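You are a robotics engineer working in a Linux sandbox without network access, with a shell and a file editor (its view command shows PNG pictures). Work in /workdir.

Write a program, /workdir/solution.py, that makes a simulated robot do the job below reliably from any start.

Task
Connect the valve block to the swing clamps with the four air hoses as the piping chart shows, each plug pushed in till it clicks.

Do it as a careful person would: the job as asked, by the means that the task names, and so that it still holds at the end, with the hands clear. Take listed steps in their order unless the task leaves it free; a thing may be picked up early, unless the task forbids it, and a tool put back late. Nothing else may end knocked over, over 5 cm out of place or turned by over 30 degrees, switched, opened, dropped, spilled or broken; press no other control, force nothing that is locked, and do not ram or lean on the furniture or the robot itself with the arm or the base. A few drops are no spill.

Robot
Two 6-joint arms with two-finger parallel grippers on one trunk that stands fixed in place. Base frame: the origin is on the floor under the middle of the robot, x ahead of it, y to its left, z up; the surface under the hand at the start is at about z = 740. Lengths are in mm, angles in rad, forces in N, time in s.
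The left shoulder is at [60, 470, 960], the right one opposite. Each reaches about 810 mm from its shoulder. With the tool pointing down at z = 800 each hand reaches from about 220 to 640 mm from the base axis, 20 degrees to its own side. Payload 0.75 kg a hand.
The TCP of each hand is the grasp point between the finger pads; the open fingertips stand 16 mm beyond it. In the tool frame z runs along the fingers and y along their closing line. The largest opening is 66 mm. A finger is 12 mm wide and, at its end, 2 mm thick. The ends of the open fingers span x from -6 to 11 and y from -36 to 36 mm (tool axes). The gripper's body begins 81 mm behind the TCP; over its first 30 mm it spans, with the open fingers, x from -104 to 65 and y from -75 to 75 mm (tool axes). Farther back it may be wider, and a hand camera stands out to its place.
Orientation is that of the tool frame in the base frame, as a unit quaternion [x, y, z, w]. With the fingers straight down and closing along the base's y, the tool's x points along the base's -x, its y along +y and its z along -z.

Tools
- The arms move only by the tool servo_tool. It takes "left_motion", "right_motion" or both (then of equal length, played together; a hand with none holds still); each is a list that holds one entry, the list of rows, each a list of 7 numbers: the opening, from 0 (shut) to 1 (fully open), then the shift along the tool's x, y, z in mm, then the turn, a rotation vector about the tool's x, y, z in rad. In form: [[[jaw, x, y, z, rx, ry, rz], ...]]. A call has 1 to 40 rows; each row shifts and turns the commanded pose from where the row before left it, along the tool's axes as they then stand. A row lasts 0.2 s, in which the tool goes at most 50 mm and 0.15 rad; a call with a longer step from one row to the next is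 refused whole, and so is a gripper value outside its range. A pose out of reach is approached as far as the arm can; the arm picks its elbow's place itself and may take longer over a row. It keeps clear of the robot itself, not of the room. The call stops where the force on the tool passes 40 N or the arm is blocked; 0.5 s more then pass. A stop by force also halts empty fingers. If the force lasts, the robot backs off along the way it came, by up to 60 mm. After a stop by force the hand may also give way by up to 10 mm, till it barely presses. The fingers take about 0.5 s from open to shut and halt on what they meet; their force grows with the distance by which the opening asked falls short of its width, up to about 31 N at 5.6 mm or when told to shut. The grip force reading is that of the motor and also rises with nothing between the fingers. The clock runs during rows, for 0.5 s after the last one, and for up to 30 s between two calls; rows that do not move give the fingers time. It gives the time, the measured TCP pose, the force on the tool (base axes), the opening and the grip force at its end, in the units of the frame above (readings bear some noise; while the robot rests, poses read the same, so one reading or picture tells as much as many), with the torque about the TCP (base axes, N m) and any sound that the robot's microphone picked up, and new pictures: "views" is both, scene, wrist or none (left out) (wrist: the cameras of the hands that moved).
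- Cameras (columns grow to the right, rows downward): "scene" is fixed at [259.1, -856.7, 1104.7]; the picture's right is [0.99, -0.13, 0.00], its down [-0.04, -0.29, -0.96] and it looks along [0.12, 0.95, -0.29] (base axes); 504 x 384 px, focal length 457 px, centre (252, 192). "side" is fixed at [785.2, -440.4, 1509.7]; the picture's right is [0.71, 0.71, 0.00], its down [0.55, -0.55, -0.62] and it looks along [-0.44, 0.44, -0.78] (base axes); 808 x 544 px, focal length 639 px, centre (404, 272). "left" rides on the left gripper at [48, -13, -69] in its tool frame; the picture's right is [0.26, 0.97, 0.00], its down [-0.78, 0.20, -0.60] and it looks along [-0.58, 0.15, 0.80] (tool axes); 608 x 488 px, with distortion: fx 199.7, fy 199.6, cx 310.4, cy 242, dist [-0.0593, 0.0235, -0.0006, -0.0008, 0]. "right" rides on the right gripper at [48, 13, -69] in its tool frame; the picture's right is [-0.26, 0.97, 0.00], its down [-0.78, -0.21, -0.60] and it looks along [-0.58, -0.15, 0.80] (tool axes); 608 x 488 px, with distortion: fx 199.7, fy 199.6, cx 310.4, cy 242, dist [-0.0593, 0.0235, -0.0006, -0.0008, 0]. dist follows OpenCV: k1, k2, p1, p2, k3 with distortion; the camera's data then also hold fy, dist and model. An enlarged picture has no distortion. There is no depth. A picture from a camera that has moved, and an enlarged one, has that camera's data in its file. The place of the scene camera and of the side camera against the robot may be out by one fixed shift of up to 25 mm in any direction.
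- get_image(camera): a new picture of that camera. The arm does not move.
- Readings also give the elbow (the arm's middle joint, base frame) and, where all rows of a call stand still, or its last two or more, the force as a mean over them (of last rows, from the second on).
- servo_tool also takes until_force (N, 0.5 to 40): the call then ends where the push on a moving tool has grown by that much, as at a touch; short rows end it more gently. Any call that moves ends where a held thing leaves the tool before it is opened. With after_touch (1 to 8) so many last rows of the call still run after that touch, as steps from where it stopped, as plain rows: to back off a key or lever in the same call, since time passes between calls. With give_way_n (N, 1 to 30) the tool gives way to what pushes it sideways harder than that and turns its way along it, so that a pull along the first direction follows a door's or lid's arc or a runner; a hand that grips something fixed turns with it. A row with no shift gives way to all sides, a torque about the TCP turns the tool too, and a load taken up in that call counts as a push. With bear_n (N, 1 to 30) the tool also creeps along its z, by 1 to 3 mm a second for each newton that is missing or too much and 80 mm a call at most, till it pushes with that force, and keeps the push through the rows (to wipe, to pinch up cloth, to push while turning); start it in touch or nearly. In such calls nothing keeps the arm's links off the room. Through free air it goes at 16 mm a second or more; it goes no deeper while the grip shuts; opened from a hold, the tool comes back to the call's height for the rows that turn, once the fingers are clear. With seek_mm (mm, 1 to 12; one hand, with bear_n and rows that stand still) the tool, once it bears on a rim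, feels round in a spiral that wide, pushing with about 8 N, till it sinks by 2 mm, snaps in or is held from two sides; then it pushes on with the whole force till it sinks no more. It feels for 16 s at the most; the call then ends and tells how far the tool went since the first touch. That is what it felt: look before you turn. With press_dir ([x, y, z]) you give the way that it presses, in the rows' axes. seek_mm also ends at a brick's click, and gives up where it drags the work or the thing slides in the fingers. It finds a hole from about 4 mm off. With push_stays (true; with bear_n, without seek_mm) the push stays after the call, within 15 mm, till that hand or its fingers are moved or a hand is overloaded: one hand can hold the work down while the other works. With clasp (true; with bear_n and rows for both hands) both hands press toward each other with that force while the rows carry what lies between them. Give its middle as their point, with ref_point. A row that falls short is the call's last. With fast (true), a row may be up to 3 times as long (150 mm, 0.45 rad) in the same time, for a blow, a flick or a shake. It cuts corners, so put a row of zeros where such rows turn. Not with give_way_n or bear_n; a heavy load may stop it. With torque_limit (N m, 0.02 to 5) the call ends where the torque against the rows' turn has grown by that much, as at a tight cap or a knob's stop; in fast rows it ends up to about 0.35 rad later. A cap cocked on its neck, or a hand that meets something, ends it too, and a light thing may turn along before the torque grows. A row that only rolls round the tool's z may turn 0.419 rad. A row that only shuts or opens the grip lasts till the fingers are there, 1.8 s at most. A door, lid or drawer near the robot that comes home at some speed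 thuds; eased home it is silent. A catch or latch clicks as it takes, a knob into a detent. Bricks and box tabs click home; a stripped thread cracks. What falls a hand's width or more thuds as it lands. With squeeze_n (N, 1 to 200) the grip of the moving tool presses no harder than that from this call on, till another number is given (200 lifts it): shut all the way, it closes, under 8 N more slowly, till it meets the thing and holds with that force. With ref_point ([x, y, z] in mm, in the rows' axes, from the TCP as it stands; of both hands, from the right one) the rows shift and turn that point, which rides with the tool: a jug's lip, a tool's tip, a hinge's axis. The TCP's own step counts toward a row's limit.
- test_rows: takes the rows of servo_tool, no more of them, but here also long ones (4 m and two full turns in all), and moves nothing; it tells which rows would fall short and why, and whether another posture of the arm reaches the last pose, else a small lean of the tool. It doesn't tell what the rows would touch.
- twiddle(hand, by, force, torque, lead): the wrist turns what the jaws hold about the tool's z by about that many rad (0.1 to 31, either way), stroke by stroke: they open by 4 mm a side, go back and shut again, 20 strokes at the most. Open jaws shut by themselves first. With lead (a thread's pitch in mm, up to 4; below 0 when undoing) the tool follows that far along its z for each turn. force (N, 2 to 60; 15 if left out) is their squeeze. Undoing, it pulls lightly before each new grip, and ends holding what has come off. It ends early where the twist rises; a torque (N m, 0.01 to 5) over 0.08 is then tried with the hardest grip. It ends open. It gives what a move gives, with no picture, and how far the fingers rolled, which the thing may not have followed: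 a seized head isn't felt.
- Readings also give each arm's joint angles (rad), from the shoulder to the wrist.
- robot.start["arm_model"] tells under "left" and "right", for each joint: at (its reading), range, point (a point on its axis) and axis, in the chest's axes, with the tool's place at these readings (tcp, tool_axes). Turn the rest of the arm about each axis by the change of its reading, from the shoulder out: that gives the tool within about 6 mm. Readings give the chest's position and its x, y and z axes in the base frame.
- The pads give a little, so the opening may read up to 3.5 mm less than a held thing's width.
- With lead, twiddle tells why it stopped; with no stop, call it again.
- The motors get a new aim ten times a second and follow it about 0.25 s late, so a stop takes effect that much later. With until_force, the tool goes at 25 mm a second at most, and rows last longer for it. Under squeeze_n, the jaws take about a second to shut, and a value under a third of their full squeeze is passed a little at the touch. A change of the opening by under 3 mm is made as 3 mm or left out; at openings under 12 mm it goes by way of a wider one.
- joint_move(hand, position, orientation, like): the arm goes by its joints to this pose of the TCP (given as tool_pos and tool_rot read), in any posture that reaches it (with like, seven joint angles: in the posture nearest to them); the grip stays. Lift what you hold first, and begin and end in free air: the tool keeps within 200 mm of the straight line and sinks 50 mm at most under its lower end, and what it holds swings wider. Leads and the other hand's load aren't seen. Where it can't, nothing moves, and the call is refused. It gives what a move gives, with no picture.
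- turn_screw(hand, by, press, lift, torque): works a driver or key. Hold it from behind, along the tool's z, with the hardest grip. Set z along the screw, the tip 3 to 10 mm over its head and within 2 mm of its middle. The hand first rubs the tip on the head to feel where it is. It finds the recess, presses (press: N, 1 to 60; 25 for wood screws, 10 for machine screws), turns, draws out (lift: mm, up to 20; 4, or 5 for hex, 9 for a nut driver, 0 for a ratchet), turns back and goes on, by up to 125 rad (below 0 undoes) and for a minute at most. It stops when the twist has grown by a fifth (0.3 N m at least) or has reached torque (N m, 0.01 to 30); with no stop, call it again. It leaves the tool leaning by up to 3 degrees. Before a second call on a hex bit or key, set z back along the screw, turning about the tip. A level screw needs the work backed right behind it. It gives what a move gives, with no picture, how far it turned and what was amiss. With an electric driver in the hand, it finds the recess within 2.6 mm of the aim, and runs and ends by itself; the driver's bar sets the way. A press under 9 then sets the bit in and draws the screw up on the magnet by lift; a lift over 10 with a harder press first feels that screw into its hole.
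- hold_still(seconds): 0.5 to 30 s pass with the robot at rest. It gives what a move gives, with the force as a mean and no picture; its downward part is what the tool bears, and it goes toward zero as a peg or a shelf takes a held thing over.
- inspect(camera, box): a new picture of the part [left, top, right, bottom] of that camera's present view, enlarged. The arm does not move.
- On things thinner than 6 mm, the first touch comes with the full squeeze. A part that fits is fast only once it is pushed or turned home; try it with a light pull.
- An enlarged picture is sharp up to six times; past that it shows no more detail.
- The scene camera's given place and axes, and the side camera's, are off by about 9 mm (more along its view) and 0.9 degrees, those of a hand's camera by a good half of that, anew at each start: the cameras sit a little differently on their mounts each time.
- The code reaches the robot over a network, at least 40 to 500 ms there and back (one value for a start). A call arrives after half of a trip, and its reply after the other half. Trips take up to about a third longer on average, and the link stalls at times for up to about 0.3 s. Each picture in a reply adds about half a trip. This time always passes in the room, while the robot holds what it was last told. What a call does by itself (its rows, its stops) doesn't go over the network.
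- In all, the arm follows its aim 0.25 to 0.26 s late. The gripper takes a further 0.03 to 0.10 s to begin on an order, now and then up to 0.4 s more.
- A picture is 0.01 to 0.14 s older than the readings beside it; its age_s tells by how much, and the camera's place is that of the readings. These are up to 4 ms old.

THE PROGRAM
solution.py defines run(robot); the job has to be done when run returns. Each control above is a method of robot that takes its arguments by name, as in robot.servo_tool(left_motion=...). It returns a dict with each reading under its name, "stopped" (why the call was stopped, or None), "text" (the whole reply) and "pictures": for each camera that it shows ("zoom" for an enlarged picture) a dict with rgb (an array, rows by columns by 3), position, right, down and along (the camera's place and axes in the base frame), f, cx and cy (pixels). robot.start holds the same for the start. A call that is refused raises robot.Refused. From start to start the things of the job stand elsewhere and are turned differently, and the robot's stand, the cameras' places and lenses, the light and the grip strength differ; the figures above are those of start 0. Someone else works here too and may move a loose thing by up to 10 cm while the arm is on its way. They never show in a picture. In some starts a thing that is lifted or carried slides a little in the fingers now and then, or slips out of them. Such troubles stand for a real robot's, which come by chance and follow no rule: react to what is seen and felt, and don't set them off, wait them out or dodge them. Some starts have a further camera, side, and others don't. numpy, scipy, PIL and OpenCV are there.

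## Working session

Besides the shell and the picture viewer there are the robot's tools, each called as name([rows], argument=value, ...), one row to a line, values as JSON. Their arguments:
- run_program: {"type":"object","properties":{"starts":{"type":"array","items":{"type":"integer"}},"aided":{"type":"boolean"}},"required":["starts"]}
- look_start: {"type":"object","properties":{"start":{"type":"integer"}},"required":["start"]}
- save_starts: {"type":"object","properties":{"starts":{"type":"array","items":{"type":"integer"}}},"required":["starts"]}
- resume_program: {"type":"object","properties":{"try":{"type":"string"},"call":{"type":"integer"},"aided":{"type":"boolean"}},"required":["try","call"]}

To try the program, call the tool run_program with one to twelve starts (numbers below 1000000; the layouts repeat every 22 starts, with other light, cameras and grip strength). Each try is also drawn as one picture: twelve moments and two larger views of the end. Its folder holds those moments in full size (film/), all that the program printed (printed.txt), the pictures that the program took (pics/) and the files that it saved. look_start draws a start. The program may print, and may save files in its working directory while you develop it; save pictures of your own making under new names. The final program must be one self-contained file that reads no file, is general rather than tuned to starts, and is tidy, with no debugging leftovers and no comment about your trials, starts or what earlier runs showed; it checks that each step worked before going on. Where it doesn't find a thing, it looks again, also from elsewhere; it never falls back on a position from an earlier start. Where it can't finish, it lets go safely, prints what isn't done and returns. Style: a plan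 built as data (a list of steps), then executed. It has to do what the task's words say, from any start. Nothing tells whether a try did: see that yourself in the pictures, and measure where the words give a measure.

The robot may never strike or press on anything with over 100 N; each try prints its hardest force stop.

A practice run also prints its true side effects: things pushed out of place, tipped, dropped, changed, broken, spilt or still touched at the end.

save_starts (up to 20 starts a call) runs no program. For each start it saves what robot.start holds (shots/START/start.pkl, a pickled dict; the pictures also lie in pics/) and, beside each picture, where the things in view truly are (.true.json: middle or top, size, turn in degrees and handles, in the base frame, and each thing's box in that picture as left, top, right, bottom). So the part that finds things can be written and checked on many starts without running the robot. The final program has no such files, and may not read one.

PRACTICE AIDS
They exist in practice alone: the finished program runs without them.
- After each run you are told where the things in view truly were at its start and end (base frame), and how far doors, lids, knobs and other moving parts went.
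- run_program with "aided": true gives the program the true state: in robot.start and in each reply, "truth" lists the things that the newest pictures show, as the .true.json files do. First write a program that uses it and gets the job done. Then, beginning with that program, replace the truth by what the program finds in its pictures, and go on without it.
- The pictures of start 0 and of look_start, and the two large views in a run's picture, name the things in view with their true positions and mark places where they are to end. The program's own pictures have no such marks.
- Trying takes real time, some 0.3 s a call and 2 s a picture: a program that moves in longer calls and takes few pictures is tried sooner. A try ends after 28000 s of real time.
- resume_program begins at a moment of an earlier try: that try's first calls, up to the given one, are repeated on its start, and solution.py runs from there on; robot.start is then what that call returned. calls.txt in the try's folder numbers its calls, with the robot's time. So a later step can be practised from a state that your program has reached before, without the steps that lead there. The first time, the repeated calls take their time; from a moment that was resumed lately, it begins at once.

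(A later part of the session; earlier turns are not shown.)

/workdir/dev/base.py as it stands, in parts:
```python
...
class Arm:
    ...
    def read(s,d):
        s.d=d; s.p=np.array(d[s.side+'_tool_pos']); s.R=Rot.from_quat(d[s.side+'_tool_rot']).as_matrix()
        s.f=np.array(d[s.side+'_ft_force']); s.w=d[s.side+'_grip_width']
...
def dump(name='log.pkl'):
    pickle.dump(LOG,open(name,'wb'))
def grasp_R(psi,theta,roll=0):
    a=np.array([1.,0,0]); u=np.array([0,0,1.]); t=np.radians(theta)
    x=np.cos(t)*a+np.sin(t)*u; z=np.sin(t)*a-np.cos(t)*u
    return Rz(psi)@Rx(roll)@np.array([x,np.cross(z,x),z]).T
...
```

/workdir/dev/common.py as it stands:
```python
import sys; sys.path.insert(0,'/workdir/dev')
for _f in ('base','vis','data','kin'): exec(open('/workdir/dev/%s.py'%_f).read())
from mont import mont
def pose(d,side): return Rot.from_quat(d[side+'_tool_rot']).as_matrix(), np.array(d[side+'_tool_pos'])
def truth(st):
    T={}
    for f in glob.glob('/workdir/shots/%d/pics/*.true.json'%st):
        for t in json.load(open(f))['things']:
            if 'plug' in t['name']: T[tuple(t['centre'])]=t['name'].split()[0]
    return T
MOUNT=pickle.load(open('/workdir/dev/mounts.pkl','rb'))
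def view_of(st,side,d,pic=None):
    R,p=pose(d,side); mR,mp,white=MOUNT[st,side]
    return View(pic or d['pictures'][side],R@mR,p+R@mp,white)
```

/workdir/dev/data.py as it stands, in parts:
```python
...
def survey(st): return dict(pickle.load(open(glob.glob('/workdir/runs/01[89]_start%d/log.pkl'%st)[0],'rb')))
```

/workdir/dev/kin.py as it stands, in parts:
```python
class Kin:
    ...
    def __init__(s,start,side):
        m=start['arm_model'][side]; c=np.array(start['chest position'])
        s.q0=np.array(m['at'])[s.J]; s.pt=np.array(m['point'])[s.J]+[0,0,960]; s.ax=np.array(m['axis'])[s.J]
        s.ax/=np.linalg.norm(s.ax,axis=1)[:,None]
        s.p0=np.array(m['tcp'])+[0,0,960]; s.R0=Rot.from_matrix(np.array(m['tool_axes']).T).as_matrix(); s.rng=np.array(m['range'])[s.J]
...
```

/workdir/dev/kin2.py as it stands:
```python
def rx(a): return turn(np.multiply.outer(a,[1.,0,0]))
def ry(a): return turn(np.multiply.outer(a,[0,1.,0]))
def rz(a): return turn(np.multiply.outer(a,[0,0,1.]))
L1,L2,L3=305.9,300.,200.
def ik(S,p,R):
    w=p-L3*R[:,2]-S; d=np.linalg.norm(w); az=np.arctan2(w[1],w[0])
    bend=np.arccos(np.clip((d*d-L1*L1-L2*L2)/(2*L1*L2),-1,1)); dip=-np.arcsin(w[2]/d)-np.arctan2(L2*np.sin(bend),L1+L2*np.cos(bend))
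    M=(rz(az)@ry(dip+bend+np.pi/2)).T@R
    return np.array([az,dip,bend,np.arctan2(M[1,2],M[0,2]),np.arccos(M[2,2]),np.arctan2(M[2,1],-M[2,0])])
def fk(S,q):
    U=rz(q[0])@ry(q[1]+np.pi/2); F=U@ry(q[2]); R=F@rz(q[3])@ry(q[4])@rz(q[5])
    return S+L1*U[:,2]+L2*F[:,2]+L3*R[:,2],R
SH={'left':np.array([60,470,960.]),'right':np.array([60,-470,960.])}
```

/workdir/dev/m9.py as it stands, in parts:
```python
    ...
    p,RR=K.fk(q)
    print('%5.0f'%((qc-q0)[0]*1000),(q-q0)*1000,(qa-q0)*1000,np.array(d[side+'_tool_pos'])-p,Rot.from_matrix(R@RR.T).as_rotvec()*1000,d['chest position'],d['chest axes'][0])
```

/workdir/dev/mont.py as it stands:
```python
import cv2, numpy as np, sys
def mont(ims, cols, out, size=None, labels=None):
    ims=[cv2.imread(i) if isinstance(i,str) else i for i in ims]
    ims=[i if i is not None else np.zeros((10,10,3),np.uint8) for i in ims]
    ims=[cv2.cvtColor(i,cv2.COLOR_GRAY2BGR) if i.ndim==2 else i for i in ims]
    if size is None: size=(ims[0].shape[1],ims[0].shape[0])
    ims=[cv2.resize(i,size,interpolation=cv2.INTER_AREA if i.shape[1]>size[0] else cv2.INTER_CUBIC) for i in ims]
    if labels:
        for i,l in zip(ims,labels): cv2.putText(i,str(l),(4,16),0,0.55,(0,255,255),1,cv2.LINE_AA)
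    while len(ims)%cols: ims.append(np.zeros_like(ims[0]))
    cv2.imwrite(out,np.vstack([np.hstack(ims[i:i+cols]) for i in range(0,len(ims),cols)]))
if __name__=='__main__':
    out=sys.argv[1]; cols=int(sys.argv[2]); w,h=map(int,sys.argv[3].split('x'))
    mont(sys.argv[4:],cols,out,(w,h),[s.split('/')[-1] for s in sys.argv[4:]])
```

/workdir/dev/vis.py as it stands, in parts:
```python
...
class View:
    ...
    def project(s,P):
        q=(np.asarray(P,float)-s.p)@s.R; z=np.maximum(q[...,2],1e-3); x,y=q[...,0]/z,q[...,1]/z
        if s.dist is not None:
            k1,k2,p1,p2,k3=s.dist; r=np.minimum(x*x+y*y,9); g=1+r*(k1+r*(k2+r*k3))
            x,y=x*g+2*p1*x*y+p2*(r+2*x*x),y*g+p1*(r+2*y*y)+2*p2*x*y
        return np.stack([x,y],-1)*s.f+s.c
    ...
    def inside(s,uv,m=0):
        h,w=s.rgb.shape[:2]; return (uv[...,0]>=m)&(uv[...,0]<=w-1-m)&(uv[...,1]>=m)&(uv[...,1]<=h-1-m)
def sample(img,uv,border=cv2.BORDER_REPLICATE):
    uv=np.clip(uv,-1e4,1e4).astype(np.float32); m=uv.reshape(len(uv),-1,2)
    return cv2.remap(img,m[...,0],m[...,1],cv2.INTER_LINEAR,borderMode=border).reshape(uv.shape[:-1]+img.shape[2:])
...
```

```bash
cd /workdir; cat > dev/t5.py <<'E'
exec(open('/workdir/dev/common.py').read()); exec(open('/workdir/dev/kin2.py').read())
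from scipy.optimize import least_squares
OBS=pickle.load(open('dev/obs.pkl','rb')); D=[]
for (st,side),obs in OBS.items():
    obs=[o for o in obs if o[4]>1.35]; mR,mp,_=MOUNT[st,side]
    qs={o[0]:o[1] for o in obs}
    def err(x):
        P={n:fk(SH[side],q+x[:6]) for n,q in qs.items()}; out=[]
        for n,q,ray,T,s in obs:
            p,R=P[n]; c=p+R@mp; r=R@ray; d=T-c; out.append((c+r*(T[2]-c[2])/r[2]-T)[:2]*abs(r[2]))
        return np.array(out)
    r=least_squares(lambda x:np.r_[err(x).ravel()/2,x/.05],np.zeros(6),loss='soft_l1')
    e0=np.linalg.norm(err(np.zeros(6)),axis=1); e=np.linalg.norm(err(r.x),axis=1)
    print(st,side,len(obs),'before %.1f after med %.1f p90 %.1f'%(np.median(e0),np.median(e),np.percentile(e,90)),np.degrees(r.x)); D.append(np.degrees(r.x))
D=np.array(D); print(D[::2].mean(0),D[1::2].mean(0),D.std(0))
pickle.dump(dict(zip(OBS,np.radians(D))),open('dev/offs.pkl','wb'))
E
time python3 dev/t5.py
```

```text
0 left 30 before 16.1 after med 1.9 p90 3.9 [-1.31  1.11 -1.07  3.31  0.2   1.89]
0 right 24 before 13.6 after med 2.4 p90 4.4 [ 0.44  1.99 -1.63 -1.49  1.51 -1.82]
1 left 26 before 20.4 after med 2.0 p90 5.1 [ 1.23  0.13 -0.37 -3.32  2.12  2.92]
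1 right 25 before 13.3 after med 2.8 p90 4.7 [-1.04  0.26  0.15  3.09 -0.63 -0.63]
2 left 21 before 6.0 after med 1.7 p90 4.6 [-0.14  0.77 -1.02 -0.01  0.8  -1.71]
2 right 23 before 15.3 after med 2.3 p90 4.0 [-0.85  0.27 -0.07  2.95 -0.39  1.29]
3 left 20 before 17.4 after med 1.7 p90 2.8 [ 0.68 -0.49  0.79 -3.56 -1.77 -0.17]
3 right 31 before 17.9 after med 1.4 p90 2.7 [-1.48  0.86 -0.88  3.75  1.31 -0.25]
4 left 25 before 4.0 after med 2.2 p90 4.7 [-0.49  0.06  0.27  0.7  -0.21 -1.16]
4 right 25 before 11.8 after med 2.5 p90 4.2 [ 0.7   0.27  0.11 -1.42 -0.96  4.33]
5 left 29 before 24.6 after med 1.8 p90 3.4 [-0.76  0.52 -0.39  0.84 -1.07 -5.75]
5 right 28 before 11.5 after med 1.9 p90 6.0 [ 0.86  0.34 -0.17 -1.26 -0.97 -2.14]
6 left 23 before 8.6 after med 1.3 p90 1.9 [ 0.11  0.97 -0.88  0.31  1.02  2.62]
6 right 33 before 19.0 after med 2.8 p90 6.1 [ 1.63 -0.21  0.71 -2.52 -2.4   0.44]
7 left 32 before 10.9 after med 2.4 p90 6.5 [-0.48  0.65 -0.36  1.08 -0.98 -1.62]
7 right 26 before 16.6 after med 2.7 p90 4.1 [-0.41  1.36 -1.54  0.97  1.65  4.02]
8 left 28 before 11.9 after med 2.7 p90 5.3 [ 0.24  0.46 -0.26 -1.22  0.24  3.11]
8 right 31 before 9.1 after med 1.9 p90 3.4 [ 0.96  0.54 -0.17 -1.38 -0.59  3.04]
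9 left 31 before 21.0 after med 3.7 p90 6.8 [-1.63  1.68 -1.42  4.24 -0.22 -0.38]
9 right 23 before 14.0 after med 2.6 p90 6.0 [ 0.15  1.69 -1.58 -2.08  1.78  0.43]
10 left 15 before 23.2 after med 1.3 p90 2.4 [ 0.64  2.21 -2.95  1.41  4.19 -0.54]
10 right 21 before 25.1 after med 2.3 p90 5.7 [ 1.07 -0.97  1.52 -0.2  -3.71  3.54]
11 left 16 before 22.5 after med 2.4 p90 3.6 [ 0.26  0.2  -0.3  -3.47 -0.5  -0.6 ]
11 right 27 before 9.5 after med 3.0 p90 6.8 [ 0.16  0.11 -0.02  0.65 -0.31 -2.7 ]
12 left 30 before 17.6 after med 1.7 p90 4.2 [-0.46  2.58 -2.62  3.06  2.65 -2.46]
12 right 21 before 19.2 after med 1.5 p90 3.0 [-0.76 -0.04  0.18  3.52 -0.58  3.91]
13 left 28 before 18.2 after med 1.8 p90 4.3 [ 0.92 -0.22  0.8  -3.79 -1.58  0.7 ]
13 right 24 before 13.3 after med 1.9 p90 4.2 [ 1.43  1.06 -0.79 -2.73 -0.38  0.38]
14 left 19 before 4.1 after med 1.9 p90 3.1 [-0.13  0.66 -0.45  0.43 -0.02 -1.3 ]
14 right 26 before 19.3 after med 3.8 p90 6.2 [ 0.01  3.   -2.92 -1.13  3.62  0.82]
15 left 22 before 17.7 after med 1.3 p90 2.1 [ 0.13 -0.4   0.41 -2.57 -1.37  0.25]
15 right 25 before 9.3 after med 2.4 p90 5.2 [ 0.7   0.77 -0.75 -0.2   0.22 -3.39]
16 left 23 before 14.8 after med 2.4 p90 3.8 [-0.51  0.5  -0.57 -0.65 -1.   -3.01]
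16 right 21 before 23.6 after med 1.8 p90 9.4 [ 0.06 -0.67  0.73  1.28 -2.17  4.14]
17 left 25 before 17.5 after med 1.8 p90 4.1 [-1.05  0.2   0.14  1.49 -2.08 -1.49]
17 right 26 before 18.4 after med 1.5 p90 2.7 [ 0.74  1.26 -0.75 -2.14  0.49 -2.73]
18 left 25 before 16.2 after med 1.5 p90 2.7 [-1.02  1.1  -0.91  2.02 -1.32 -1.75]
18 right 28 before 13.1 after med 1.8 p90 3.7 [ 0.57  1.41 -1.38 -2.56  1.56  1.77]
19 left 29 before 9.0 after med 2.4 p90 6.6 [ 0.22  0.3  -0.23 -1.4  -0.83 -0.17]
19 right 29 before 9.8 after med 3.0 p90 7.7 [-0.86  1.4  -1.75  1.71  2.16  0.46]
20 left 21 before 16.0 after med 1.3 p90 2.9 [ 0.62  0.39 -0.19 -0.45  0.92  3.46]
20 right 20 before 11.3 after med 2.4 p90 4.5 [-1.3   0.9  -1.1   3.07  1.67 -0.13]
21 left 25 before 5.9 after med 1.5 p90 2.6 [ 0.11  0.16 -0.23 -0.43 -0.13 -1.43]
21 right 29 before 17.3 after med 1.7 p90 2.7 [ 0.02 -0.52  1.05  1.67 -2.05 -0.78]
[-0.13  0.61 -0.54 -0.09 -0.04 -0.39] [ 0.13  0.69 -0.5   0.16  0.04  0.64] [0.81 0.84 0.97 2.19 1.61 2.32]
real	0m1.731s
user	0m1.881s
sys	0m0.035s
```

```bash
cd /workdir; cat >> dev/common.py <<'E'
exec(open('/workdir/dev/kin2.py').read())
OFFS=pickle.load(open('/workdir/dev/offs.pkl','rb'))
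def true_view(st,side,d,pic=None):
    R,p=pose(d,side); p,R=fk(SH[side],ik(SH[side],p,R)+OFFS[st,side]); mR,mp,white=MOUNT[st,side]
    return View(pic or d['pictures'][side],R@mR,p+R@mp,white)
E
cat > dev/t6.py <<'E'
exec(open('/workdir/dev/common.py').read())
ims=[]
for st in range(22):
    S=survey(st); T=truth(st)
    for side in ('left','right'):
        v=true_view(st,side,S['cal'],S['fingers_'+side]); n=0
        for k,col in sorted(T.items(),key=lambda o:o[1]!='yellow'):
            if v.inside(v.project(np.array(k)),30) and n<2:
                X,Y=np.meshgrid(np.arange(25,-25,-.5),np.arange(40,-40,-.5),indexing='ij')
                im=sample(v.img,v.project(np.stack([X+k[0],Y+k[1],0*X+747],-1)),cv2.BORDER_CONSTANT)
                if im[50,80].max()>.3: ims.append(np.clip(im[...,::-1]*170,0,255).astype(np.uint8)); n+=1
mont(ims,10,'v/a.png')
for side in ('left','right'):
    for nm,(p,ps,th) in dict(start=([340,80,1040],180,0),work=([450,50,790],0,30),pick=([400,200,760],90,30)).items():
        s=1 if side=='left' else -1; q=ik(SH[side],np.array(p)*[1,s,1],grasp_R(ps*s,th))
        E=np.array([fk(SH[side],q+OFFS[st,side])[0]-fk(SH[side],q)[0] for st in range(22)]); print(side,nm,E.mean(0),E.std(0))
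E
time python3 dev/t6.py
```

```text
left start [ 0.32 -2.91 -2.19] [3.39 4.55 2.18]
left work [-0.46 -2.2  -3.17] [3.5  6.79 1.89]
left pick [-0.   -2.03 -3.06] [4.06 4.64 1.68]
right start [-0.02  2.8  -2.98] [2.26 3.55 2.71]
right work [-0.93  1.59 -4.19] [3.89 7.2  4.01]
right pick [-0.67  1.59 -3.65] [2.76 4.47 1.63]
real	0m0.825s
user	0m0.830s
sys	0m0.171s
```

View /workdir/v/a.png

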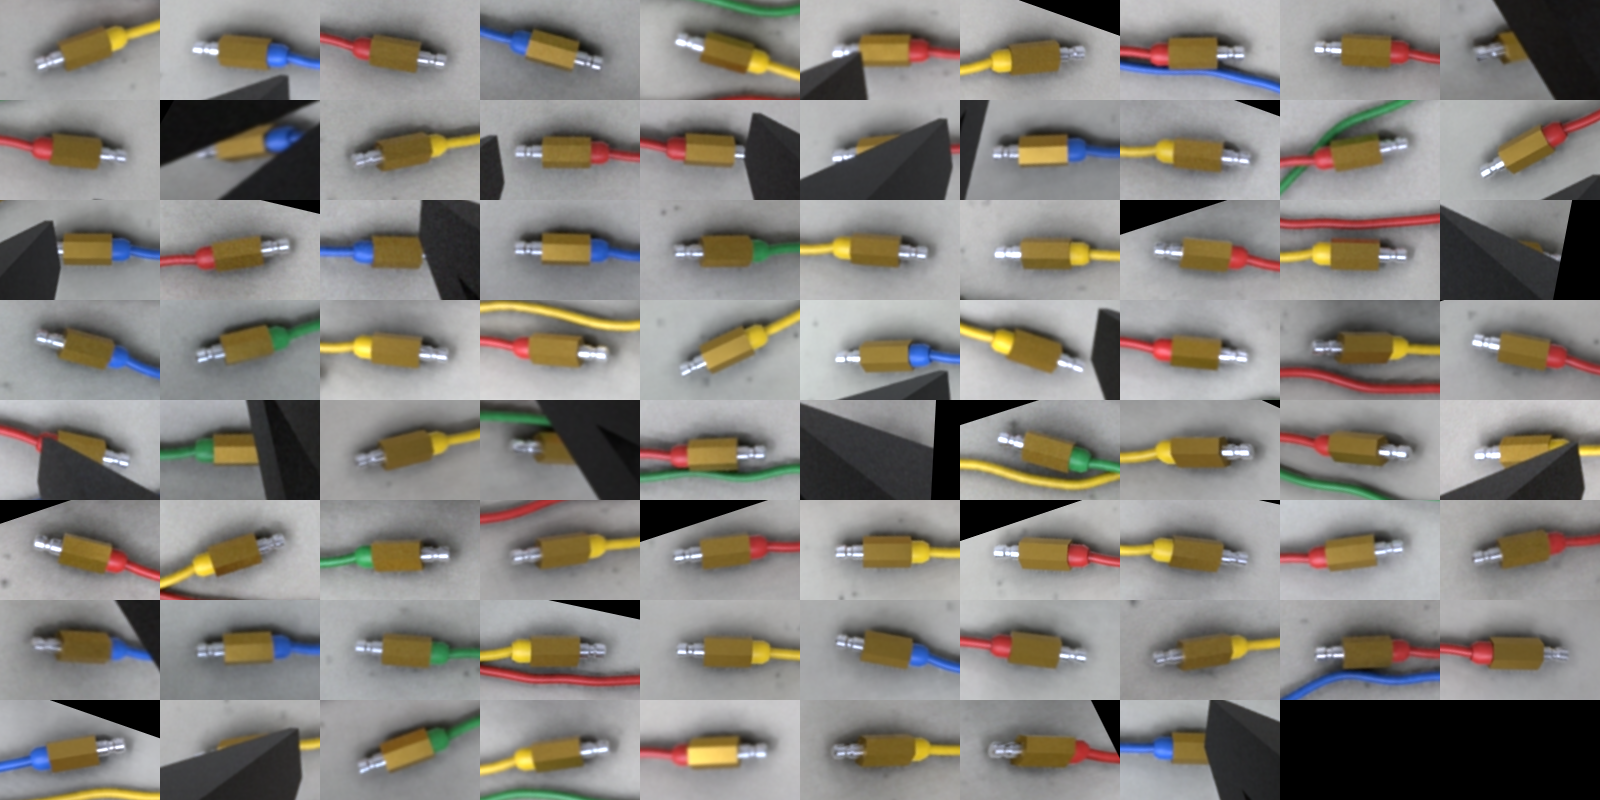

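```bash
cd /workdir; grep -h -i -E "reach|short|stopped|blocked|itself" runs/0[01]*/printed.txt | cut -c1-260 | sort | uniq | head -20; python3 - <<'E'
exec(open('/workdir/dev/common.py').read())
S=survey(3)
for k in ('fingers_left','ports_left'): print({a:(b.shape if hasattr(b,'shape') and b.ndim>1 else b) for a,b in S[k].items()})
print({a:(b.shape if hasattr(b,'shape') and b.ndim>1 else b) for a,b in S['cal']['pictures']['left'].items()})
ims=[cv2.convertScaleAbs(survey(st)['chart']['pictures'][s]['rgb'][...,::-1],alpha=1.2) for st,s in ((3,'right'),(12,'left'),(14,'right'))]
mont(ims,3,'v/a.png')
E
```

```text
['stopped', 'text', 't', 'left_tool_pos', 'left_tool_rot', 'left_ft_force', 'left_mean force', 'left_moment', 'left_grip_width', 'left_grip_force', 'left_joint angles', 'left_elbow', 'right_tool_pos', 'right_tool_rot', 'right_ft_force', 'right_mean force', 'ri
dict_keys(['stopped', 'text', 't', 'left_tool_pos', 'left_tool_rot', 'left_ft_force', 'left_moment', 'left_grip_width', 'left_grip_force', 'left_joint angles', 'left_elbow', 'right_tool_pos', 'right_tool_rot', 'right_ft_force', 'right_moment', 'right_grip_widt
left t 8.1 cmd [280. 330. 745.] err [ 7.2 -6.3 11.7] rot [-1.31 -0.85  0.39] f [-0.8 -0.1  0.7] w 0.0 stopped in row 3 (left hand): the force on the tool passed its limit at 44 N (the readings are from after the stop); the commanded pose is now the measured on
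stopped in row 27 (left hand): the arm was blocked; the commanded pose is now the measured one
want [16.22 -1.73  0.39] 22 got [16.86 -1.96  0.83] f [-1.7  3.8  1.4] w 14.3 stopped in row 27 (left hand): the arm was blocked; the commanded pose is now the measured one [('stops so far', 1)]
{'position': array([ 345.1,  164.1, 1012. ]), 'right': array([ 0.25, -0.96,  0.11]), 'down': array([-0.95, -0.22,  0.22]), 'along': array([-0.18, -0.16, -0.97]), 'f': 418.4, 'cx': 304.0, 'cy': 286.7, 'age_s': 0.033, 'rgb': (486, 608, 3)}
{'position': array([334.4,  85.4, 936.4]), 'right': array([ 0.19, -0.97,  0.18]), 'down': array([-0.97, -0.21, -0.13]), 'along': array([ 0.16, -0.15, -0.98]), 'f': 265.5, 'cx': 303.6, 'cy': 379.7, 'age_s': 0.029, 'rgb': (486, 608, 3)}
{'position': array([ 345.2,  164.3, 1012.1]), 'right': array([ 0.25, -0.96,  0.11]), 'down': array([-0.95, -0.23,  0.22]), 'along': array([-0.19, -0.16, -0.97]), 'f': 199.7, 'cx': 310.4, 'cy': 242.0, 'fy': 199.6, 'dist': array([-0.06,  0.02, -0.  , -0.  ,  0.  ]), 'model': 'radial', 'age_s': 0.035, 'rgb': (488, 608, 3)}
```

View /workdir/v/a.png

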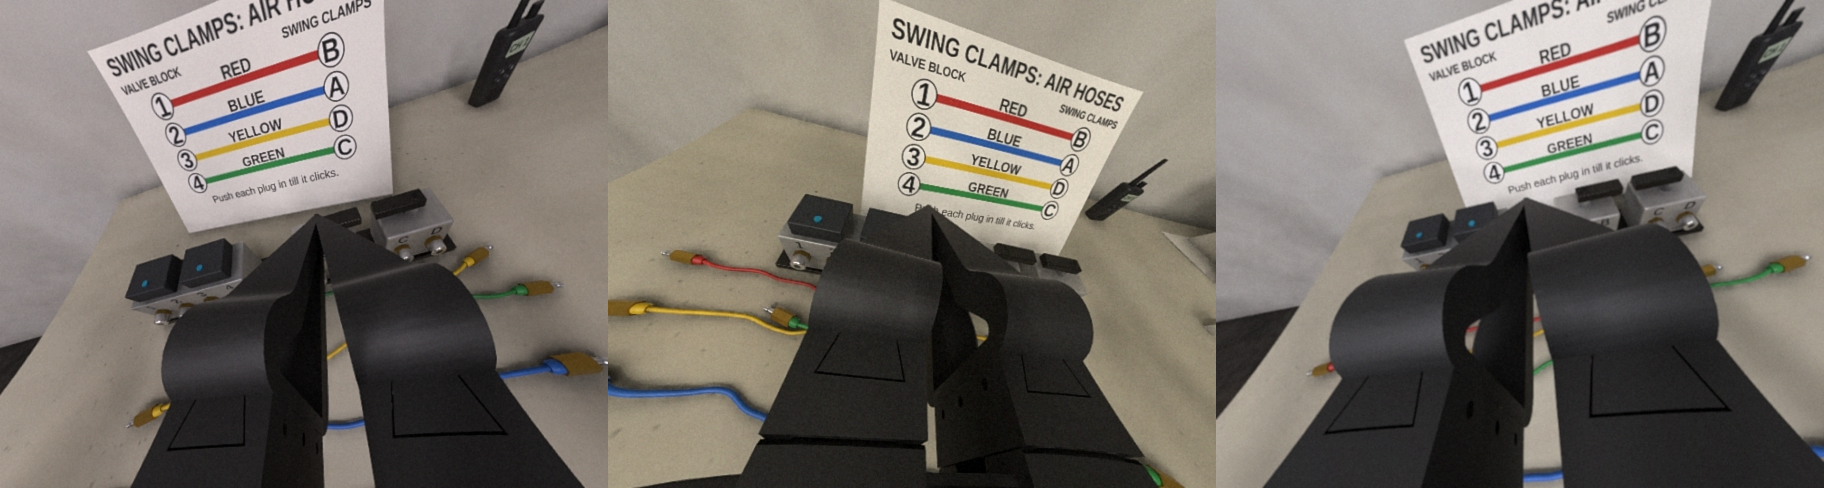

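```bash
mkdir -p /workdir/dev/src; cd /workdir/dev/src; cat > a_head.py <<'E'
"""Connect a valve block to two swing clamps with four air hoses, as the piping chart shows.

Lengths are in mm and forces in N. A stance is a hand pose as [x, y, z, heading, pitch, roll]:
the point between the fingertips, then three angles in degrees. At heading 0 the camera side of
the hand faces ahead, pitch leans the hand back from the vertical, and roll leans it sideways.
"""
import itertools
from collections import deque, namedtuple

import cv2
import numpy as np
from scipy.optimize import least_squares, linear_sum_assignment
from scipy.spatial.transform import Rotation

X, Y, Z = np.eye(3)

# The parts
TABLE = 740.0
PORT_HEIGHT = 45.0
PORTS = dict(zip("1234ABCD", (0.0, -40.0, -80.0, -120.0, -232.0, -272.0, -342.0, -382.0)))
VALVE_PORTS, CLAMP_PORTS = "1234", "ABCD"
BORE_RADIUS, COLLAR_RADIUS = 4.2, 8.5
COLOURS = ("red", "yellow", "green", "blue")
HEX_RADIUS, HEX_LENGTH, NIPPLE_LENGTH = 8.08, 24.0, 15.0
LYING = TABLE + 7.0
HOSE_SPAN = 400.0

# The hands
FULL_OPENING = 66.0
FINGERTIP = np.array([2.2, 0.0, 16.0])
JOINT_LOW = np.array([-3.0, -3.0, 0.45, -2.92, 0.2, -2.92])
JOINT_HIGH = np.array([3.0, -0.19, 2.3, 2.92, 2.1, 2.92])
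JOINT_STIFFNESS = np.array([70.0, 190.0, 170.0, 80.0, 80.0, 10.0]) * 1000
JOINT_PLAY = np.array([6.0, 12.0, 7.0, 2.0, 2.5, 3.0]) / 1000
JOINT_DOUBT = np.radians([1.0, 1.0, 1.0, 2.5, 2.0, 2.5])


class Setback(Exception):
    """An action did not work out; the step it belongs to may be tried again."""


# ---------------------------------------------------------------- geometry

def norm(v):
    return np.linalg.norm(v, axis=-1)


def unit(v):
    return np.asarray(v, float) / norm(v)[..., None]


def ramp(x, zero, one):
    return np.clip((x - zero) / (one - zero), 0, 1)


def lattice(*axes):
    return np.stack(np.meshgrid(*axes, indexing="ij"), -1)


def turn(rotvec):
    return Rotation.from_rotvec(rotvec).as_matrix()


def about(axis, angle):
    return turn(np.multiply.outer(angle, axis))


def rotvec_of(rot):
    return Rotation.from_matrix(rot).as_rotvec()


def wrapped(degrees):
    return (degrees + 180) % 360 - 180


def heading_of(direction):
    return np.degrees(np.arctan2(direction[1], direction[0]))


def attitude(stance):
    """The tool's axes in a stance, or in each of several."""
    angles = np.asarray(stance, float)[..., [3, 5, 4]] * [1, 1, -1]
    return Rotation.from_euler("ZXY", angles, degrees=True).as_matrix() * [1, -1, -1]


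def stance_of(pos, rot, near_heading):
    heading, roll, pitch = Rotation.from_matrix(rot * [1, -1, -1]).as_euler("ZXY", degrees=True)
    return np.r_[pos, near_heading + wrapped(heading - near_heading), -pitch, roll]


def shifted(stance, shift):
    return stance + np.r_[shift, 0, 0, 0]


def trace(stances, step=40.0):
    """Closely spaced stances along straight lines through the given ones, the first left out."""
    parts = []
    for a, b in zip(stances, stances[1:]):
        count = int(max(norm(b[:3] - a[:3]) / step, norm(b[3:] - a[3:]) / 7.0)) + 1
        parts.append(np.linspace(a, b, count + 1)[1:])
    return np.vstack(parts)


E
cat > b_vision.py <<'E'
# ---------------------------------------------------------------- pictures

class View:
    """An enlarged picture with its camera's pose; the bare table has brightness 1 in it."""

    def __init__(self, picture, pos, rot, white):
        self.pos, self.rot, self.focal = pos, rot, picture["f"]
        self.centre = np.array([picture["cx"], picture["cy"]]) - 0.5
        self.image = cv2.GaussianBlur(picture["rgb"].astype(np.float32), (0, 0), 0.8) / np.float32(white)
        self.hidden = np.zeros(self.image.shape[:2], np.uint8)

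    def project(self, points):
        local = (points - self.pos) @ self.rot
        return local[..., :2] / np.maximum(local[..., 2:], 1e-3) * self.focal + self.centre

    def rays(self, pixels):
        flat = (pixels - self.centre) / self.focal
        return unit(np.concatenate([flat, np.ones_like(flat[..., :1])], -1) @ self.rot.T)

    def hide(self, points):
        """Mark what lies behind the convex body with these corners."""
        corners = np.clip(self.project(points), -2e4, 2e4).astype(np.int32)
        cv2.fillConvexPoly(self.hidden, cv2.convexHull(corners), 1)

    def shows(self, pixels):
        return sample(1 - self.hidden, pixels) > 0


def sample(image, pixels):
    """The image's values at an array of pixel positions, zero outside it."""
    maps = np.clip(pixels, -1e4, 1e4).astype(np.float32).reshape(len(pixels), -1, 2)
    values = cv2.remap(image, maps[..., 0], maps[..., 1], cv2.INTER_LINEAR)
    return values.reshape(pixels.shape[:-1] + image.shape[2:])


def paints(image):
    """Soft masks: anything from brass to yellow, then each of COLOURS."""
    hue, saturation, value = cv2.split(cv2.cvtColor(image + np.float32(0.03), cv2.COLOR_RGB2HSV))
    painted = ramp(saturation, 0.25, 0.42) * ramp(value, 0.15, 0.25)

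    def band(a, b, c, d):
        return ramp(hue, a, b) * ramp(hue, d, c)

    masks = [band(18, 26, 62, 72), ramp(np.abs(hue - 180), 158, 166), band(39, 45, 62, 72),
             band(85, 100, 165, 180), band(195, 205, 240, 255)]
    return (np.dstack(masks) * painted[..., None]).astype(np.float32)


# An outline is an array with a row for each sample of an edge: its point, its tangent, the
# outward direction, the change of colour outward (zeros: any change) and a weight.
BRIGHTER, OFF_BRASS, NONE = (3, 3, 3), (-6, -4, 10), (0, 0, 0)


def straight_edge(a, b, count, outward=NONE, change=NONE, weight=1.0):
    points = a + np.outer((np.arange(count) + 0.5) / count, b - a)
    return np.c_[points, np.tile([*unit(b - a), *outward, *change, weight], (count, 1))]


def round_edge(x, radius, change=NONE):
    outward = about(X, np.linspace(0, 2 * np.pi, 60, endpoint=False)) @ Y
    return np.c_[x * X + radius * outward, np.cross(X, outward), outward, np.tile([*change, 1], (60, 1))]


def finger_corners(opening, side, length):
    """The corners of a finger's end and of its section so far behind, from the fingertip point."""
    end = np.array([[5, opening / 2 + 1.3, 0], [5, opening / 2, 0], [-5, opening / 2, 0]])
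    behind = end[[0, 2]] + length * np.array([[0.24, 0.35, -1], [-0.15, 0, -1]])
    return np.vstack([behind[0], end, behind[1]]) * [1, side, 1]


def finger_outline(opening):
    edges = []
    for side in (-1, 1):
        a, b, c, d, e = finger_corners(opening, side, 14)
        edges += [straight_edge(a, b, 16, X, BRIGHTER), straight_edge(b, c, 2, X, BRIGHTER),
                  straight_edge(c, d, 14, -side * Y, BRIGHTER), straight_edge(d, e, 12, -side * Y, BRIGHTER, 0.5)]
    return np.vstack(edges)


def plug_outline(eye):
    """The hexagon's edges that face the eye. The origin is its shoulder; x runs to the nipple."""
    corners = HEX_RADIUS * about(X, np.arange(6) * np.pi / 3) @ Y
    facing = unit(corners + np.roll(corners, -1, 0)) @ eye > 7.0
    back, edges = -HEX_LENGTH * X, []
    for k, (a, b) in enumerate(zip(corners, np.roll(corners, -1, 0))):
        if facing[k] and facing[k - 1]:
            edges.append(straight_edge(a + back, a, 20, weight=0.5))
        elif facing[k] or facing[k - 1]:
            edges.append(straight_edge(a + back, a, 20, a, OFF_BRASS))
        if facing[k]:
            edges += [straight_edge(a, b, 6), straight_edge(a + back, b + back, 6)]
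    return np.vstack(edges)


Fit = namedtuple("Fit", "pos rot support share")


def fit_outline(view, outline, pos, rot, doubt, reaches, start=None):
    """Shift and turn a part until its outline lies on the picture's edges.

    outline(eye) gives the part's edges, pos and rot its expected pose, doubt the spread of that
    pose in the part's own axes, and reaches how many pixels each round searches across an edge.
    """
    doubt, state = np.asarray(doubt, float), np.zeros(6)
    if start is not None:
        state = np.r_[(start[0] - pos) @ rot, rotvec_of(rot.T @ start[1])] / doubt

    def pose(s):
        return pos + rot @ (s * doubt)[:3], rot @ turn((s * doubt)[3:])

    def drawn(points, s):
        origin, axes = pose(s)
        return view.project(points @ axes.T + origin)

    for reach in reaches:
        origin, axes = pose(state)
        edges = outline((view.pos - origin) @ axes)
        points, change = edges[:, :3], edges[:, 9:12]
        pixels = drawn(points, state)
        along = unit(drawn(points + 0.1 * edges[:, 3:6], state) - pixels)
        across = along[:, ::-1] * [-1, 1]
        across[((drawn(points + 0.1 * edges[:, 6:9], state) - pixels) * across).sum(1) < 0] *= -1
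        offsets = np.arange(-reach - 1, reach + 2)
        patch = lattice(np.arange(-reach - 2, reach + 3), np.arange(-2, 3))
        profile = sample(view.image, pixels[:, None, None] + patch[..., :1] * across[:, None, None]
                         + patch[..., 1:] * along[:, None, None]).mean(2)
        slope = profile[:, 2:] - profile[:, :-2]
        slope = np.where(change.any(1)[:, None], np.einsum("ijk,ik->ij", slope, change), 10 * norm(slope))
        peak = 1 + np.argmax((slope * np.exp(-0.35 * (offsets / reach) ** 2))[:, 1:-1], 1)
        before, top, after = (slope[np.arange(len(peak)), peak + k] for k in (-1, 0, 1))
        fine = np.clip(0.5 * (before - after) / np.minimum(before - 2 * top + after, -1e-9), -0.5, 0.5)
        found = pixels + (offsets[peak] + fine)[:, None] * across
        weight = edges[:, 12] * view.shows(pixels)
        trust = weight * np.clip(top, 0, 1) * (top >= np.maximum(before, after))

        def misses(s):
            return ((drawn(points, s) - found) * across).sum(1)

        for tightening in (2.0, 2.8, 3.6, 4.4):
            miss, scale = misses(state), max(1.0, reach / tightening)
            slopes = np.stack([(misses(state + 0.01 * e) - miss) / 0.01 for e in np.eye(6)], 1)
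            weighted = slopes.T * trust / (scale + miss ** 2 / scale) ** 2
            state = state - np.linalg.solve(weighted @ slopes + np.eye(6), weighted @ miss + state)
    support = trust[np.abs(misses(state)) < 1.5].sum()
    return Fit(*pose(state), support, support / max(weight.sum(), 1.0))


def find_fingers(view, opening):
    """Where the open fingers lie in a view that is given in the hand's own axes."""
    edges = finger_outline(opening)
    across = np.arange(-18, 18.1, 1.2)
    shifts = lattice(across, across, np.arange(-24, 24.1, 1.5)).reshape(-1, 3) @ view.rot.T
    points, outward = shifts[:, None] + edges[::3, :3], edges[::3, 6:9]
    light = np.minimum(view.image.mean(2), 0.7)
    contrast = sample(light, view.project(points + outward)) - sample(light, view.project(points - outward))
    return fit_outline(view, lambda eye: edges, np.zeros(3), np.eye(3), [8, 8, 8, 0.01, 0.005, 0.01],
                       [6, 4, 4, 3], start=(shifts[np.argmax(contrast.mean(1))], np.eye(3)))


def find_bores(view, low, high, height, step=1.0):
    """Dark bores in bright collars that face the robot, as rows of x, y, z and contrast."""
    points = lattice(np.arange(low[0], high[0], step), np.arange(low[1], high[1], step), [height])[:, :, 0]
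    light = np.log(view.image.mean(2) + 0.05)
    pixels = view.project(points)
    sideways, upward = view.project(points + Y) - pixels, view.project(points + Z) - pixels

    def ring(radius, count):
        return np.array([sample(light, pixels + radius * (np.cos(a) * sideways + np.sin(a) * upward))
                         for a in np.arange(count) * 2 * np.pi / count])

    bore, collar = ring(2.2, 6), ring(6.6, 10)
    contrast = (collar.min(0) - bore.max(0)) * view.shows(pixels)
    centring = ((collar.mean(0) - ring(3.2, 8).mean(0)) * (contrast > 0.25)).astype(np.float32)
    peaks = (centring > 0) & (centring == cv2.dilate(centring, np.ones((int(25 / step) | 1,) * 2)))
    return np.c_[points[peaks], contrast[peaks]]


def name_bores(bores):
    """Tell by their spacing which of the bores is which port."""
    offsets, best, named = np.array(list(PORTS.values())), 0.0, {}
    bores = bores[np.argsort(-bores[:, 1])]
    for a, b in itertools.combinations(bores[:, :2], 2):
        for i, j in itertools.combinations(offsets, 2):
            along = (b - a) / (j - i)
            if 0.8 < along[1] < 1.25 and abs(along[0]) < 0.45:
                gaps = norm((a + np.outer(offsets - i, along))[:, None] - bores[:, :2])
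                score = ramp(gaps.min(1), 12, 2).sum() - abs(along[1] - 1)
                if score > best:
                    best = score
                    named = {name: bores[gap.argmin(), :3] for name, gap in zip(PORTS, gaps) if gap.min() < 10}
    return named if len(named) >= 4 else {}


E
cat > c_arm.py <<'E'
# ---------------------------------------------------------------- the arms

class Arm:
    """One arm with its hand and camera. Its poses are corrected for the joints' zero errors."""

    def __init__(self, robot, side):
        self.robot, self.side, self.sign = robot, side, 1 if side == "left" else -1
        model = robot.start["arm_model"][side]
        shoulder, elbow, wrist = np.array(model["point"])[[1, 3, 5]]
        self.shoulder = shoulder + robot.start["chest position"]
        self.upper, self.fore = norm(elbow - shoulder), norm(wrist - elbow)
        self.hand = norm(model["tcp"] - wrist) * Z + FINGERTIP
        self.zero_error, self.lead, self.load = np.zeros(6), np.zeros(6), np.zeros(6)
        self.heading, self.jaw, self.heard = 180.0 * self.sign, FULL_OPENING, ""
        self.take(robot.start)
        self.command = self.read_pose
        self.lens = robot.start["pictures"][side]
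        pos, rot = self.read_pose
        self.mount = ((self.lens["position"] - pos) @ rot,
                      turn(rotvec_of(rot.T @ np.c_[self.lens["right"], self.lens["down"], self.lens["along"]])))
        self.white = np.ones(3)

    def joints(self, pos, rot):
        """Swing, dip, elbow bend and the three wrist angles that give a fingertip pose."""
        reach = pos - rot @ self.hand - self.shoulder
        span, swing = norm(reach), np.arctan2(reach[..., 1], reach[..., 0])
        bend = np.arccos(np.clip((span ** 2 - self.upper ** 2 - self.fore ** 2) / (2 * self.upper * self.fore), -1, 1))
        dip = -np.arcsin(reach[..., 2] / span) - np.arctan2(np.sin(bend), self.upper / self.fore + np.cos(bend))
        wrist = np.swapaxes(about(Z, swing) @ about(Y, dip + bend + np.pi / 2), -1, -2) @ rot
        return np.stack([swing, dip, bend, np.arctan2(wrist[..., 1, 2], wrist[..., 0, 2]),
                         np.arccos(np.clip(wrist[..., 2, 2], -1, 1)), np.arctan2(wrist[..., 2, 1], -wrist[..., 2, 0])], -1)

    def pose(self, joints):
        swing, dip, bend, twist, tilt, spin = np.moveaxis(joints, -1, 0)
        upper = about(Z, swing) @ about(Y, dip + np.pi / 2)
        fore = upper @ about(Y, bend)
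        rot = fore @ about(Z, twist) @ about(Y, tilt) @ about(Z, spin)
        return self.shoulder + self.upper * upper[..., 2] + self.fore * fore[..., 2] + rot @ self.hand, rot

    def readings_for(self, path):
        return self.joints(path[:, :3], attitude(path)) - self.zero_error

    def joint_room(self, path):
        """How far, in rad, the joints stay from their limits along a path; below 0 it can't be done."""
        joints = self.readings_for(path)
        if np.abs(np.diff(joints, axis=0)).max(initial=0) > 0.9:
            return -1.0
        return np.minimum(joints - JOINT_LOW, JOINT_HIGH - joints).min()

    def take(self, reply):
        rot = Rotation.from_quat(reply[self.side + "_tool_rot"]).as_matrix()
        self.read_pose = (reply[self.side + "_tool_pos"] + rot @ FINGERTIP, rot)
        self.reading = self.joints(*self.read_pose)
        self.opening = reply[self.side + "_grip_width"]
        self.locate()

    def locate(self):
        self.pos, self.rot = self.pose(self.reading + self.zero_error)
        self.stance = stance_of(self.pos, self.rot, self.heading)

    def rows_through(self, poses, step):
        """servo_tool rows that take the commanded pose through these fingertip poses."""
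        rows, (pos, rot) = [], self.command
        tcp = pos - rot @ FINGERTIP
        for pos, goal in poses:
            shift, rotation = pos - goal @ FINGERTIP - tcp, rotvec_of(rot.T @ goal)
            count = int(max(norm(shift) / step, norm(rotation) / 0.145)) + 1
            for _ in range(count):
                rows.append([self.jaw / FULL_OPENING, *(shift @ rot / count).tolist(), *(rotation / count).tolist()])
                rot = rot @ turn(rotation / count)
            tcp = tcp + shift
        return rows

    def play(self, rows):
        """Run the rows and rest for a moment. Tells whether they ran to their end."""
        rows, self.heard = rows + [[self.jaw / FULL_OPENING] + [0.0] * 6], ""
        for first in range(0, len(rows), 40):
            reply = self.robot.servo_tool(**{self.side + "_motion": [rows[first:first + 40]]})
            self.take(reply)
            self.heard += str(reply.get("heard") or "")
            if reply["stopped"]:
                self.command, self.lead, self.load = self.read_pose, np.zeros(6), np.zeros(6)
                return False
        return True

    def move(self, *stances, step=40.0, force=NONE, learn=1.0):
        """Go through the stances, allowing for the joints' sag and play, and end pushing with force.

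        learn is the share of the remaining error that is put down to sag; 0 where the hand touches.
        """
        path = trace([self.stance, *stances], max(step, 10.0))
        goals = self.readings_for(path)
        slack = np.clip((self.joints(*self.command) - self.reading - self.lead - self.load) / JOINT_PLAY, -1, 1)
        pos, _ = self.pose(goals[-1] + np.vstack([np.zeros(6), 1e-4 * np.eye(6)]))
        self.load = (pos[1:] - pos[0]) / 1e-4 @ np.asarray(force) / JOINT_STIFFNESS
        commands, moved = [], np.zeros(6)
        for goal, travel in zip(goals, np.diff(goals, axis=0, prepend=[self.reading])):
            share = ramp(np.abs(travel), 0, 1e-3)
            slack, moved = slack + share * (np.sign(travel) - slack), np.maximum(moved, share)
            commands.append(self.pose(goal + self.lead + self.load + slack * JOINT_PLAY))
        rows = self.rows_through(commands, step + 9 * (step > 9))
        self.command, self.heading = commands[-1], path[-1, 3]
        if not self.play(rows):
            return False
        error = goals[-1] - self.reading
        if norm(self.pos - path[-1, :3]) > 45:
            self.command, self.lead = self.read_pose, np.zeros(6)
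            return False
        self.lead += learn * moved * np.clip(error, -0.03, 0.03)
        return True

    def go(self, *stances, **options):
        if not self.move(*stances, **options):
            raise Setback(f"the {self.side} arm was stopped on its way")

    def grip(self, opening):
        self.jaw = opening
        self.play([[opening / FULL_OPENING] + [0.0] * 6] * 2)

    def look(self, points):
        """An enlarged picture of the part of the hand camera's view in which these points lie."""
        pos, rot = self.pos + self.rot @ self.mount[0], self.rot @ self.mount[1]
        local = (np.reshape(points, (-1, 3)) - pos) @ rot
        flat = local[:, :2] / np.maximum(local[:, 2:], 0.4 * norm(local)[:, None])
        radius = norm(flat)[:, None] ** 2
        flat = flat * (1 + radius * np.polyval(self.lens["dist"][1::-1], np.minimum(radius, 2.5)))
        size = np.array(self.lens["rgb"].shape[1::-1])
        pixels = np.clip(flat * self.lens["f"] + [self.lens["cx"], self.lens["cy"]], 0, size)
        half = size / 2 * max(1 / 6, *np.ptp(pixels, axis=0) / size)
        middle = np.clip((pixels.min(0) + pixels.max(0)) / 2, half, size - half)
        reply = self.robot.inspect(camera=self.side, box=np.r_[middle - half, middle + half].round().astype(int).tolist())
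        view = View(reply["pictures"]["zoom"], pos, rot, self.white)
        for side in (-1, 1):
            corners = finger_corners(self.opening - 0.6, side, 40) + 0.3 * unit([1, 0, 1])
            view.hide(np.vstack([corners, corners[0] - 20 * X]) @ self.rot.T + self.pos)
        return view

    def calibrate_camera(self):
        """Measure the table's colour and the camera's place from a picture of the open fingers."""
        self.white = np.ones(3)
        view = self.look(self.pos + lattice([-25, 50], [-55, 55], [0]).reshape(-1, 3) @ self.rot.T)
        lit = view.image.reshape(-1, 3)
        self.white = np.median(lit[lit.mean(1) > 0.6 * np.percentile(lit.mean(1), 85)], 0)
        view.image /= np.float32(self.white)
        view.hidden[:] = 0
        view.pos, view.rot = self.mount
        fit = find_fingers(view, self.opening)
        if fit.share > 0.7:
            self.mount = ((view.pos - fit.pos) @ fit.rot, fit.rot.T @ view.rot)
        return fit.share


def box_around(centre, half):
    return centre + lattice(*[(-1, 1)] * 3).reshape(-1, 3) * half


E
cat > ../x1.py <<'E'
def run(robot):
    arms=[Arm(robot,'left'),Arm(robot,'right')]
    S=lambda *a:np.array(a,float)
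    for a in arms:
        y=200 if a.sign>0 else -320
        a.go(S(360,y,1000,90*a.sign,0,0),S(340,y,950,0,25,0)); print(a.side,'fingers',a.calibrate_camera(),a.white)
    row=None
    for a in arms:
        y=200 if a.sign>0 else -320
        def ports(st,lo,hi):
            room=a.joint_room(trace([a.stance,st]))
            if room<0: print('skip',st,room); return {}
            a.go(st); tag('ports'); v=a.look(lattice([lo[0],hi[0]],[lo[1],hi[1]],[785.]))
            n=name_bores(find_bores(v,lo,hi,785.)); print(a.side,st,'room %.2f'%room,'err',a.stance-st,''.join(n)); return n
        c=60 if a.sign>0 else -220
        n=ports(S(330,c,880,0,42,0),(390,c-200),(600,c+200))
        o=np.mean([p-PORTS[k]*Y for k,p in n.items()],0); mid=o+(-60 if a.sign>0 else -307)*Y
        for d in ((-90,30,70,0,35,0),(-130,-40,90,55,35,0),(-140,90,90,-20,35,-25),(-200,60,170,20,55,20),(-130,60,80,35,35,-25)):
            d=np.array(d,float)*[1,a.sign,1,a.sign,1,a.sign]
            ports(shifted(d,mid),mid[:2]-[50,130],mid[:2]+[50,130])
        if a.sign<0:
            a.go(S(380,-170,950,0,70,0)); tag('chart'); a.look(lattice([700],[-480,270],[790,1000]))
            a.go(S(340,y,950,0,25,0))
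        a.go(S(244,y,1016,0,25,0)); tag('over'); a.look(lattice([220,o[0]+40],[y-300,y+250] if a.sign>0 else [y-250,y+300],[747.]))
        a.look(lattice([220,o[0]+40],[y-150,y+150],[747.]))
    a=arms[0]
    for st in (S(230,100,745,90,30,0),S(230,300,745,0,30,0),S(230,100,745,90,30,25),S(230,100,745,90,30,-25),S(500,-100,745,90,30,0)):
        rows=a.rows_through([(st[:3],attitude(st))],1e4); 
        p,R=a.command; g=attitude(st); row=[1.0,*((st[:3]-g@FINGERTIP-p+R@FINGERTIP)@R).tolist(),*rotvec_of(R.T@g).tolist()]
        try: print(st,a.joint_room(st[None]),robot.test_rows(left_motion=[[row]]))
        except Exception as e: print(e)
E
cat > ../shim.py <<'E'


# ======== development shim
import pickle, time
np.set_printoptions(precision=1, suppress=True, linewidth=170)
LOG=[]; TAG=['']
def tag(t): TAG[0]=t
_look=Arm.look
def _look2(self,points):
    rob=self.robot
    class Spy:
        def inspect(s,**k): s.r=rob.inspect(**k); return s.r
    self.robot=spy=Spy()
    try: v=_look(self,points)
    finally: self.robot=rob
    pic=dict(spy.r['pictures']['zoom']); pic['rgb']=cv2.imencode('.png',pic['rgb'])[1]
    v.n=len(LOG)
    LOG.append(dict(tag=TAG[0],side=self.side,pic=pic,pos=v.pos,rot=v.rot,white=self.white,reading=self.reading,zero=self.zero_error.copy(),mount=self.mount,opening=self.opening,hand=(self.pos,self.rot)))
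    return v
Arm.look=_look2
_run=run
def run(robot):
    try: _run(robot)
    finally: pickle.dump(LOG,open('log.pkl','wb'))
E
cd /workdir; cat dev/src/a_head.py dev/src/b_vision.py dev/src/c_arm.py dev/x1.py dev/shim.py > solution.py; python3 -c "import solution"
```

```text
(no output)
```

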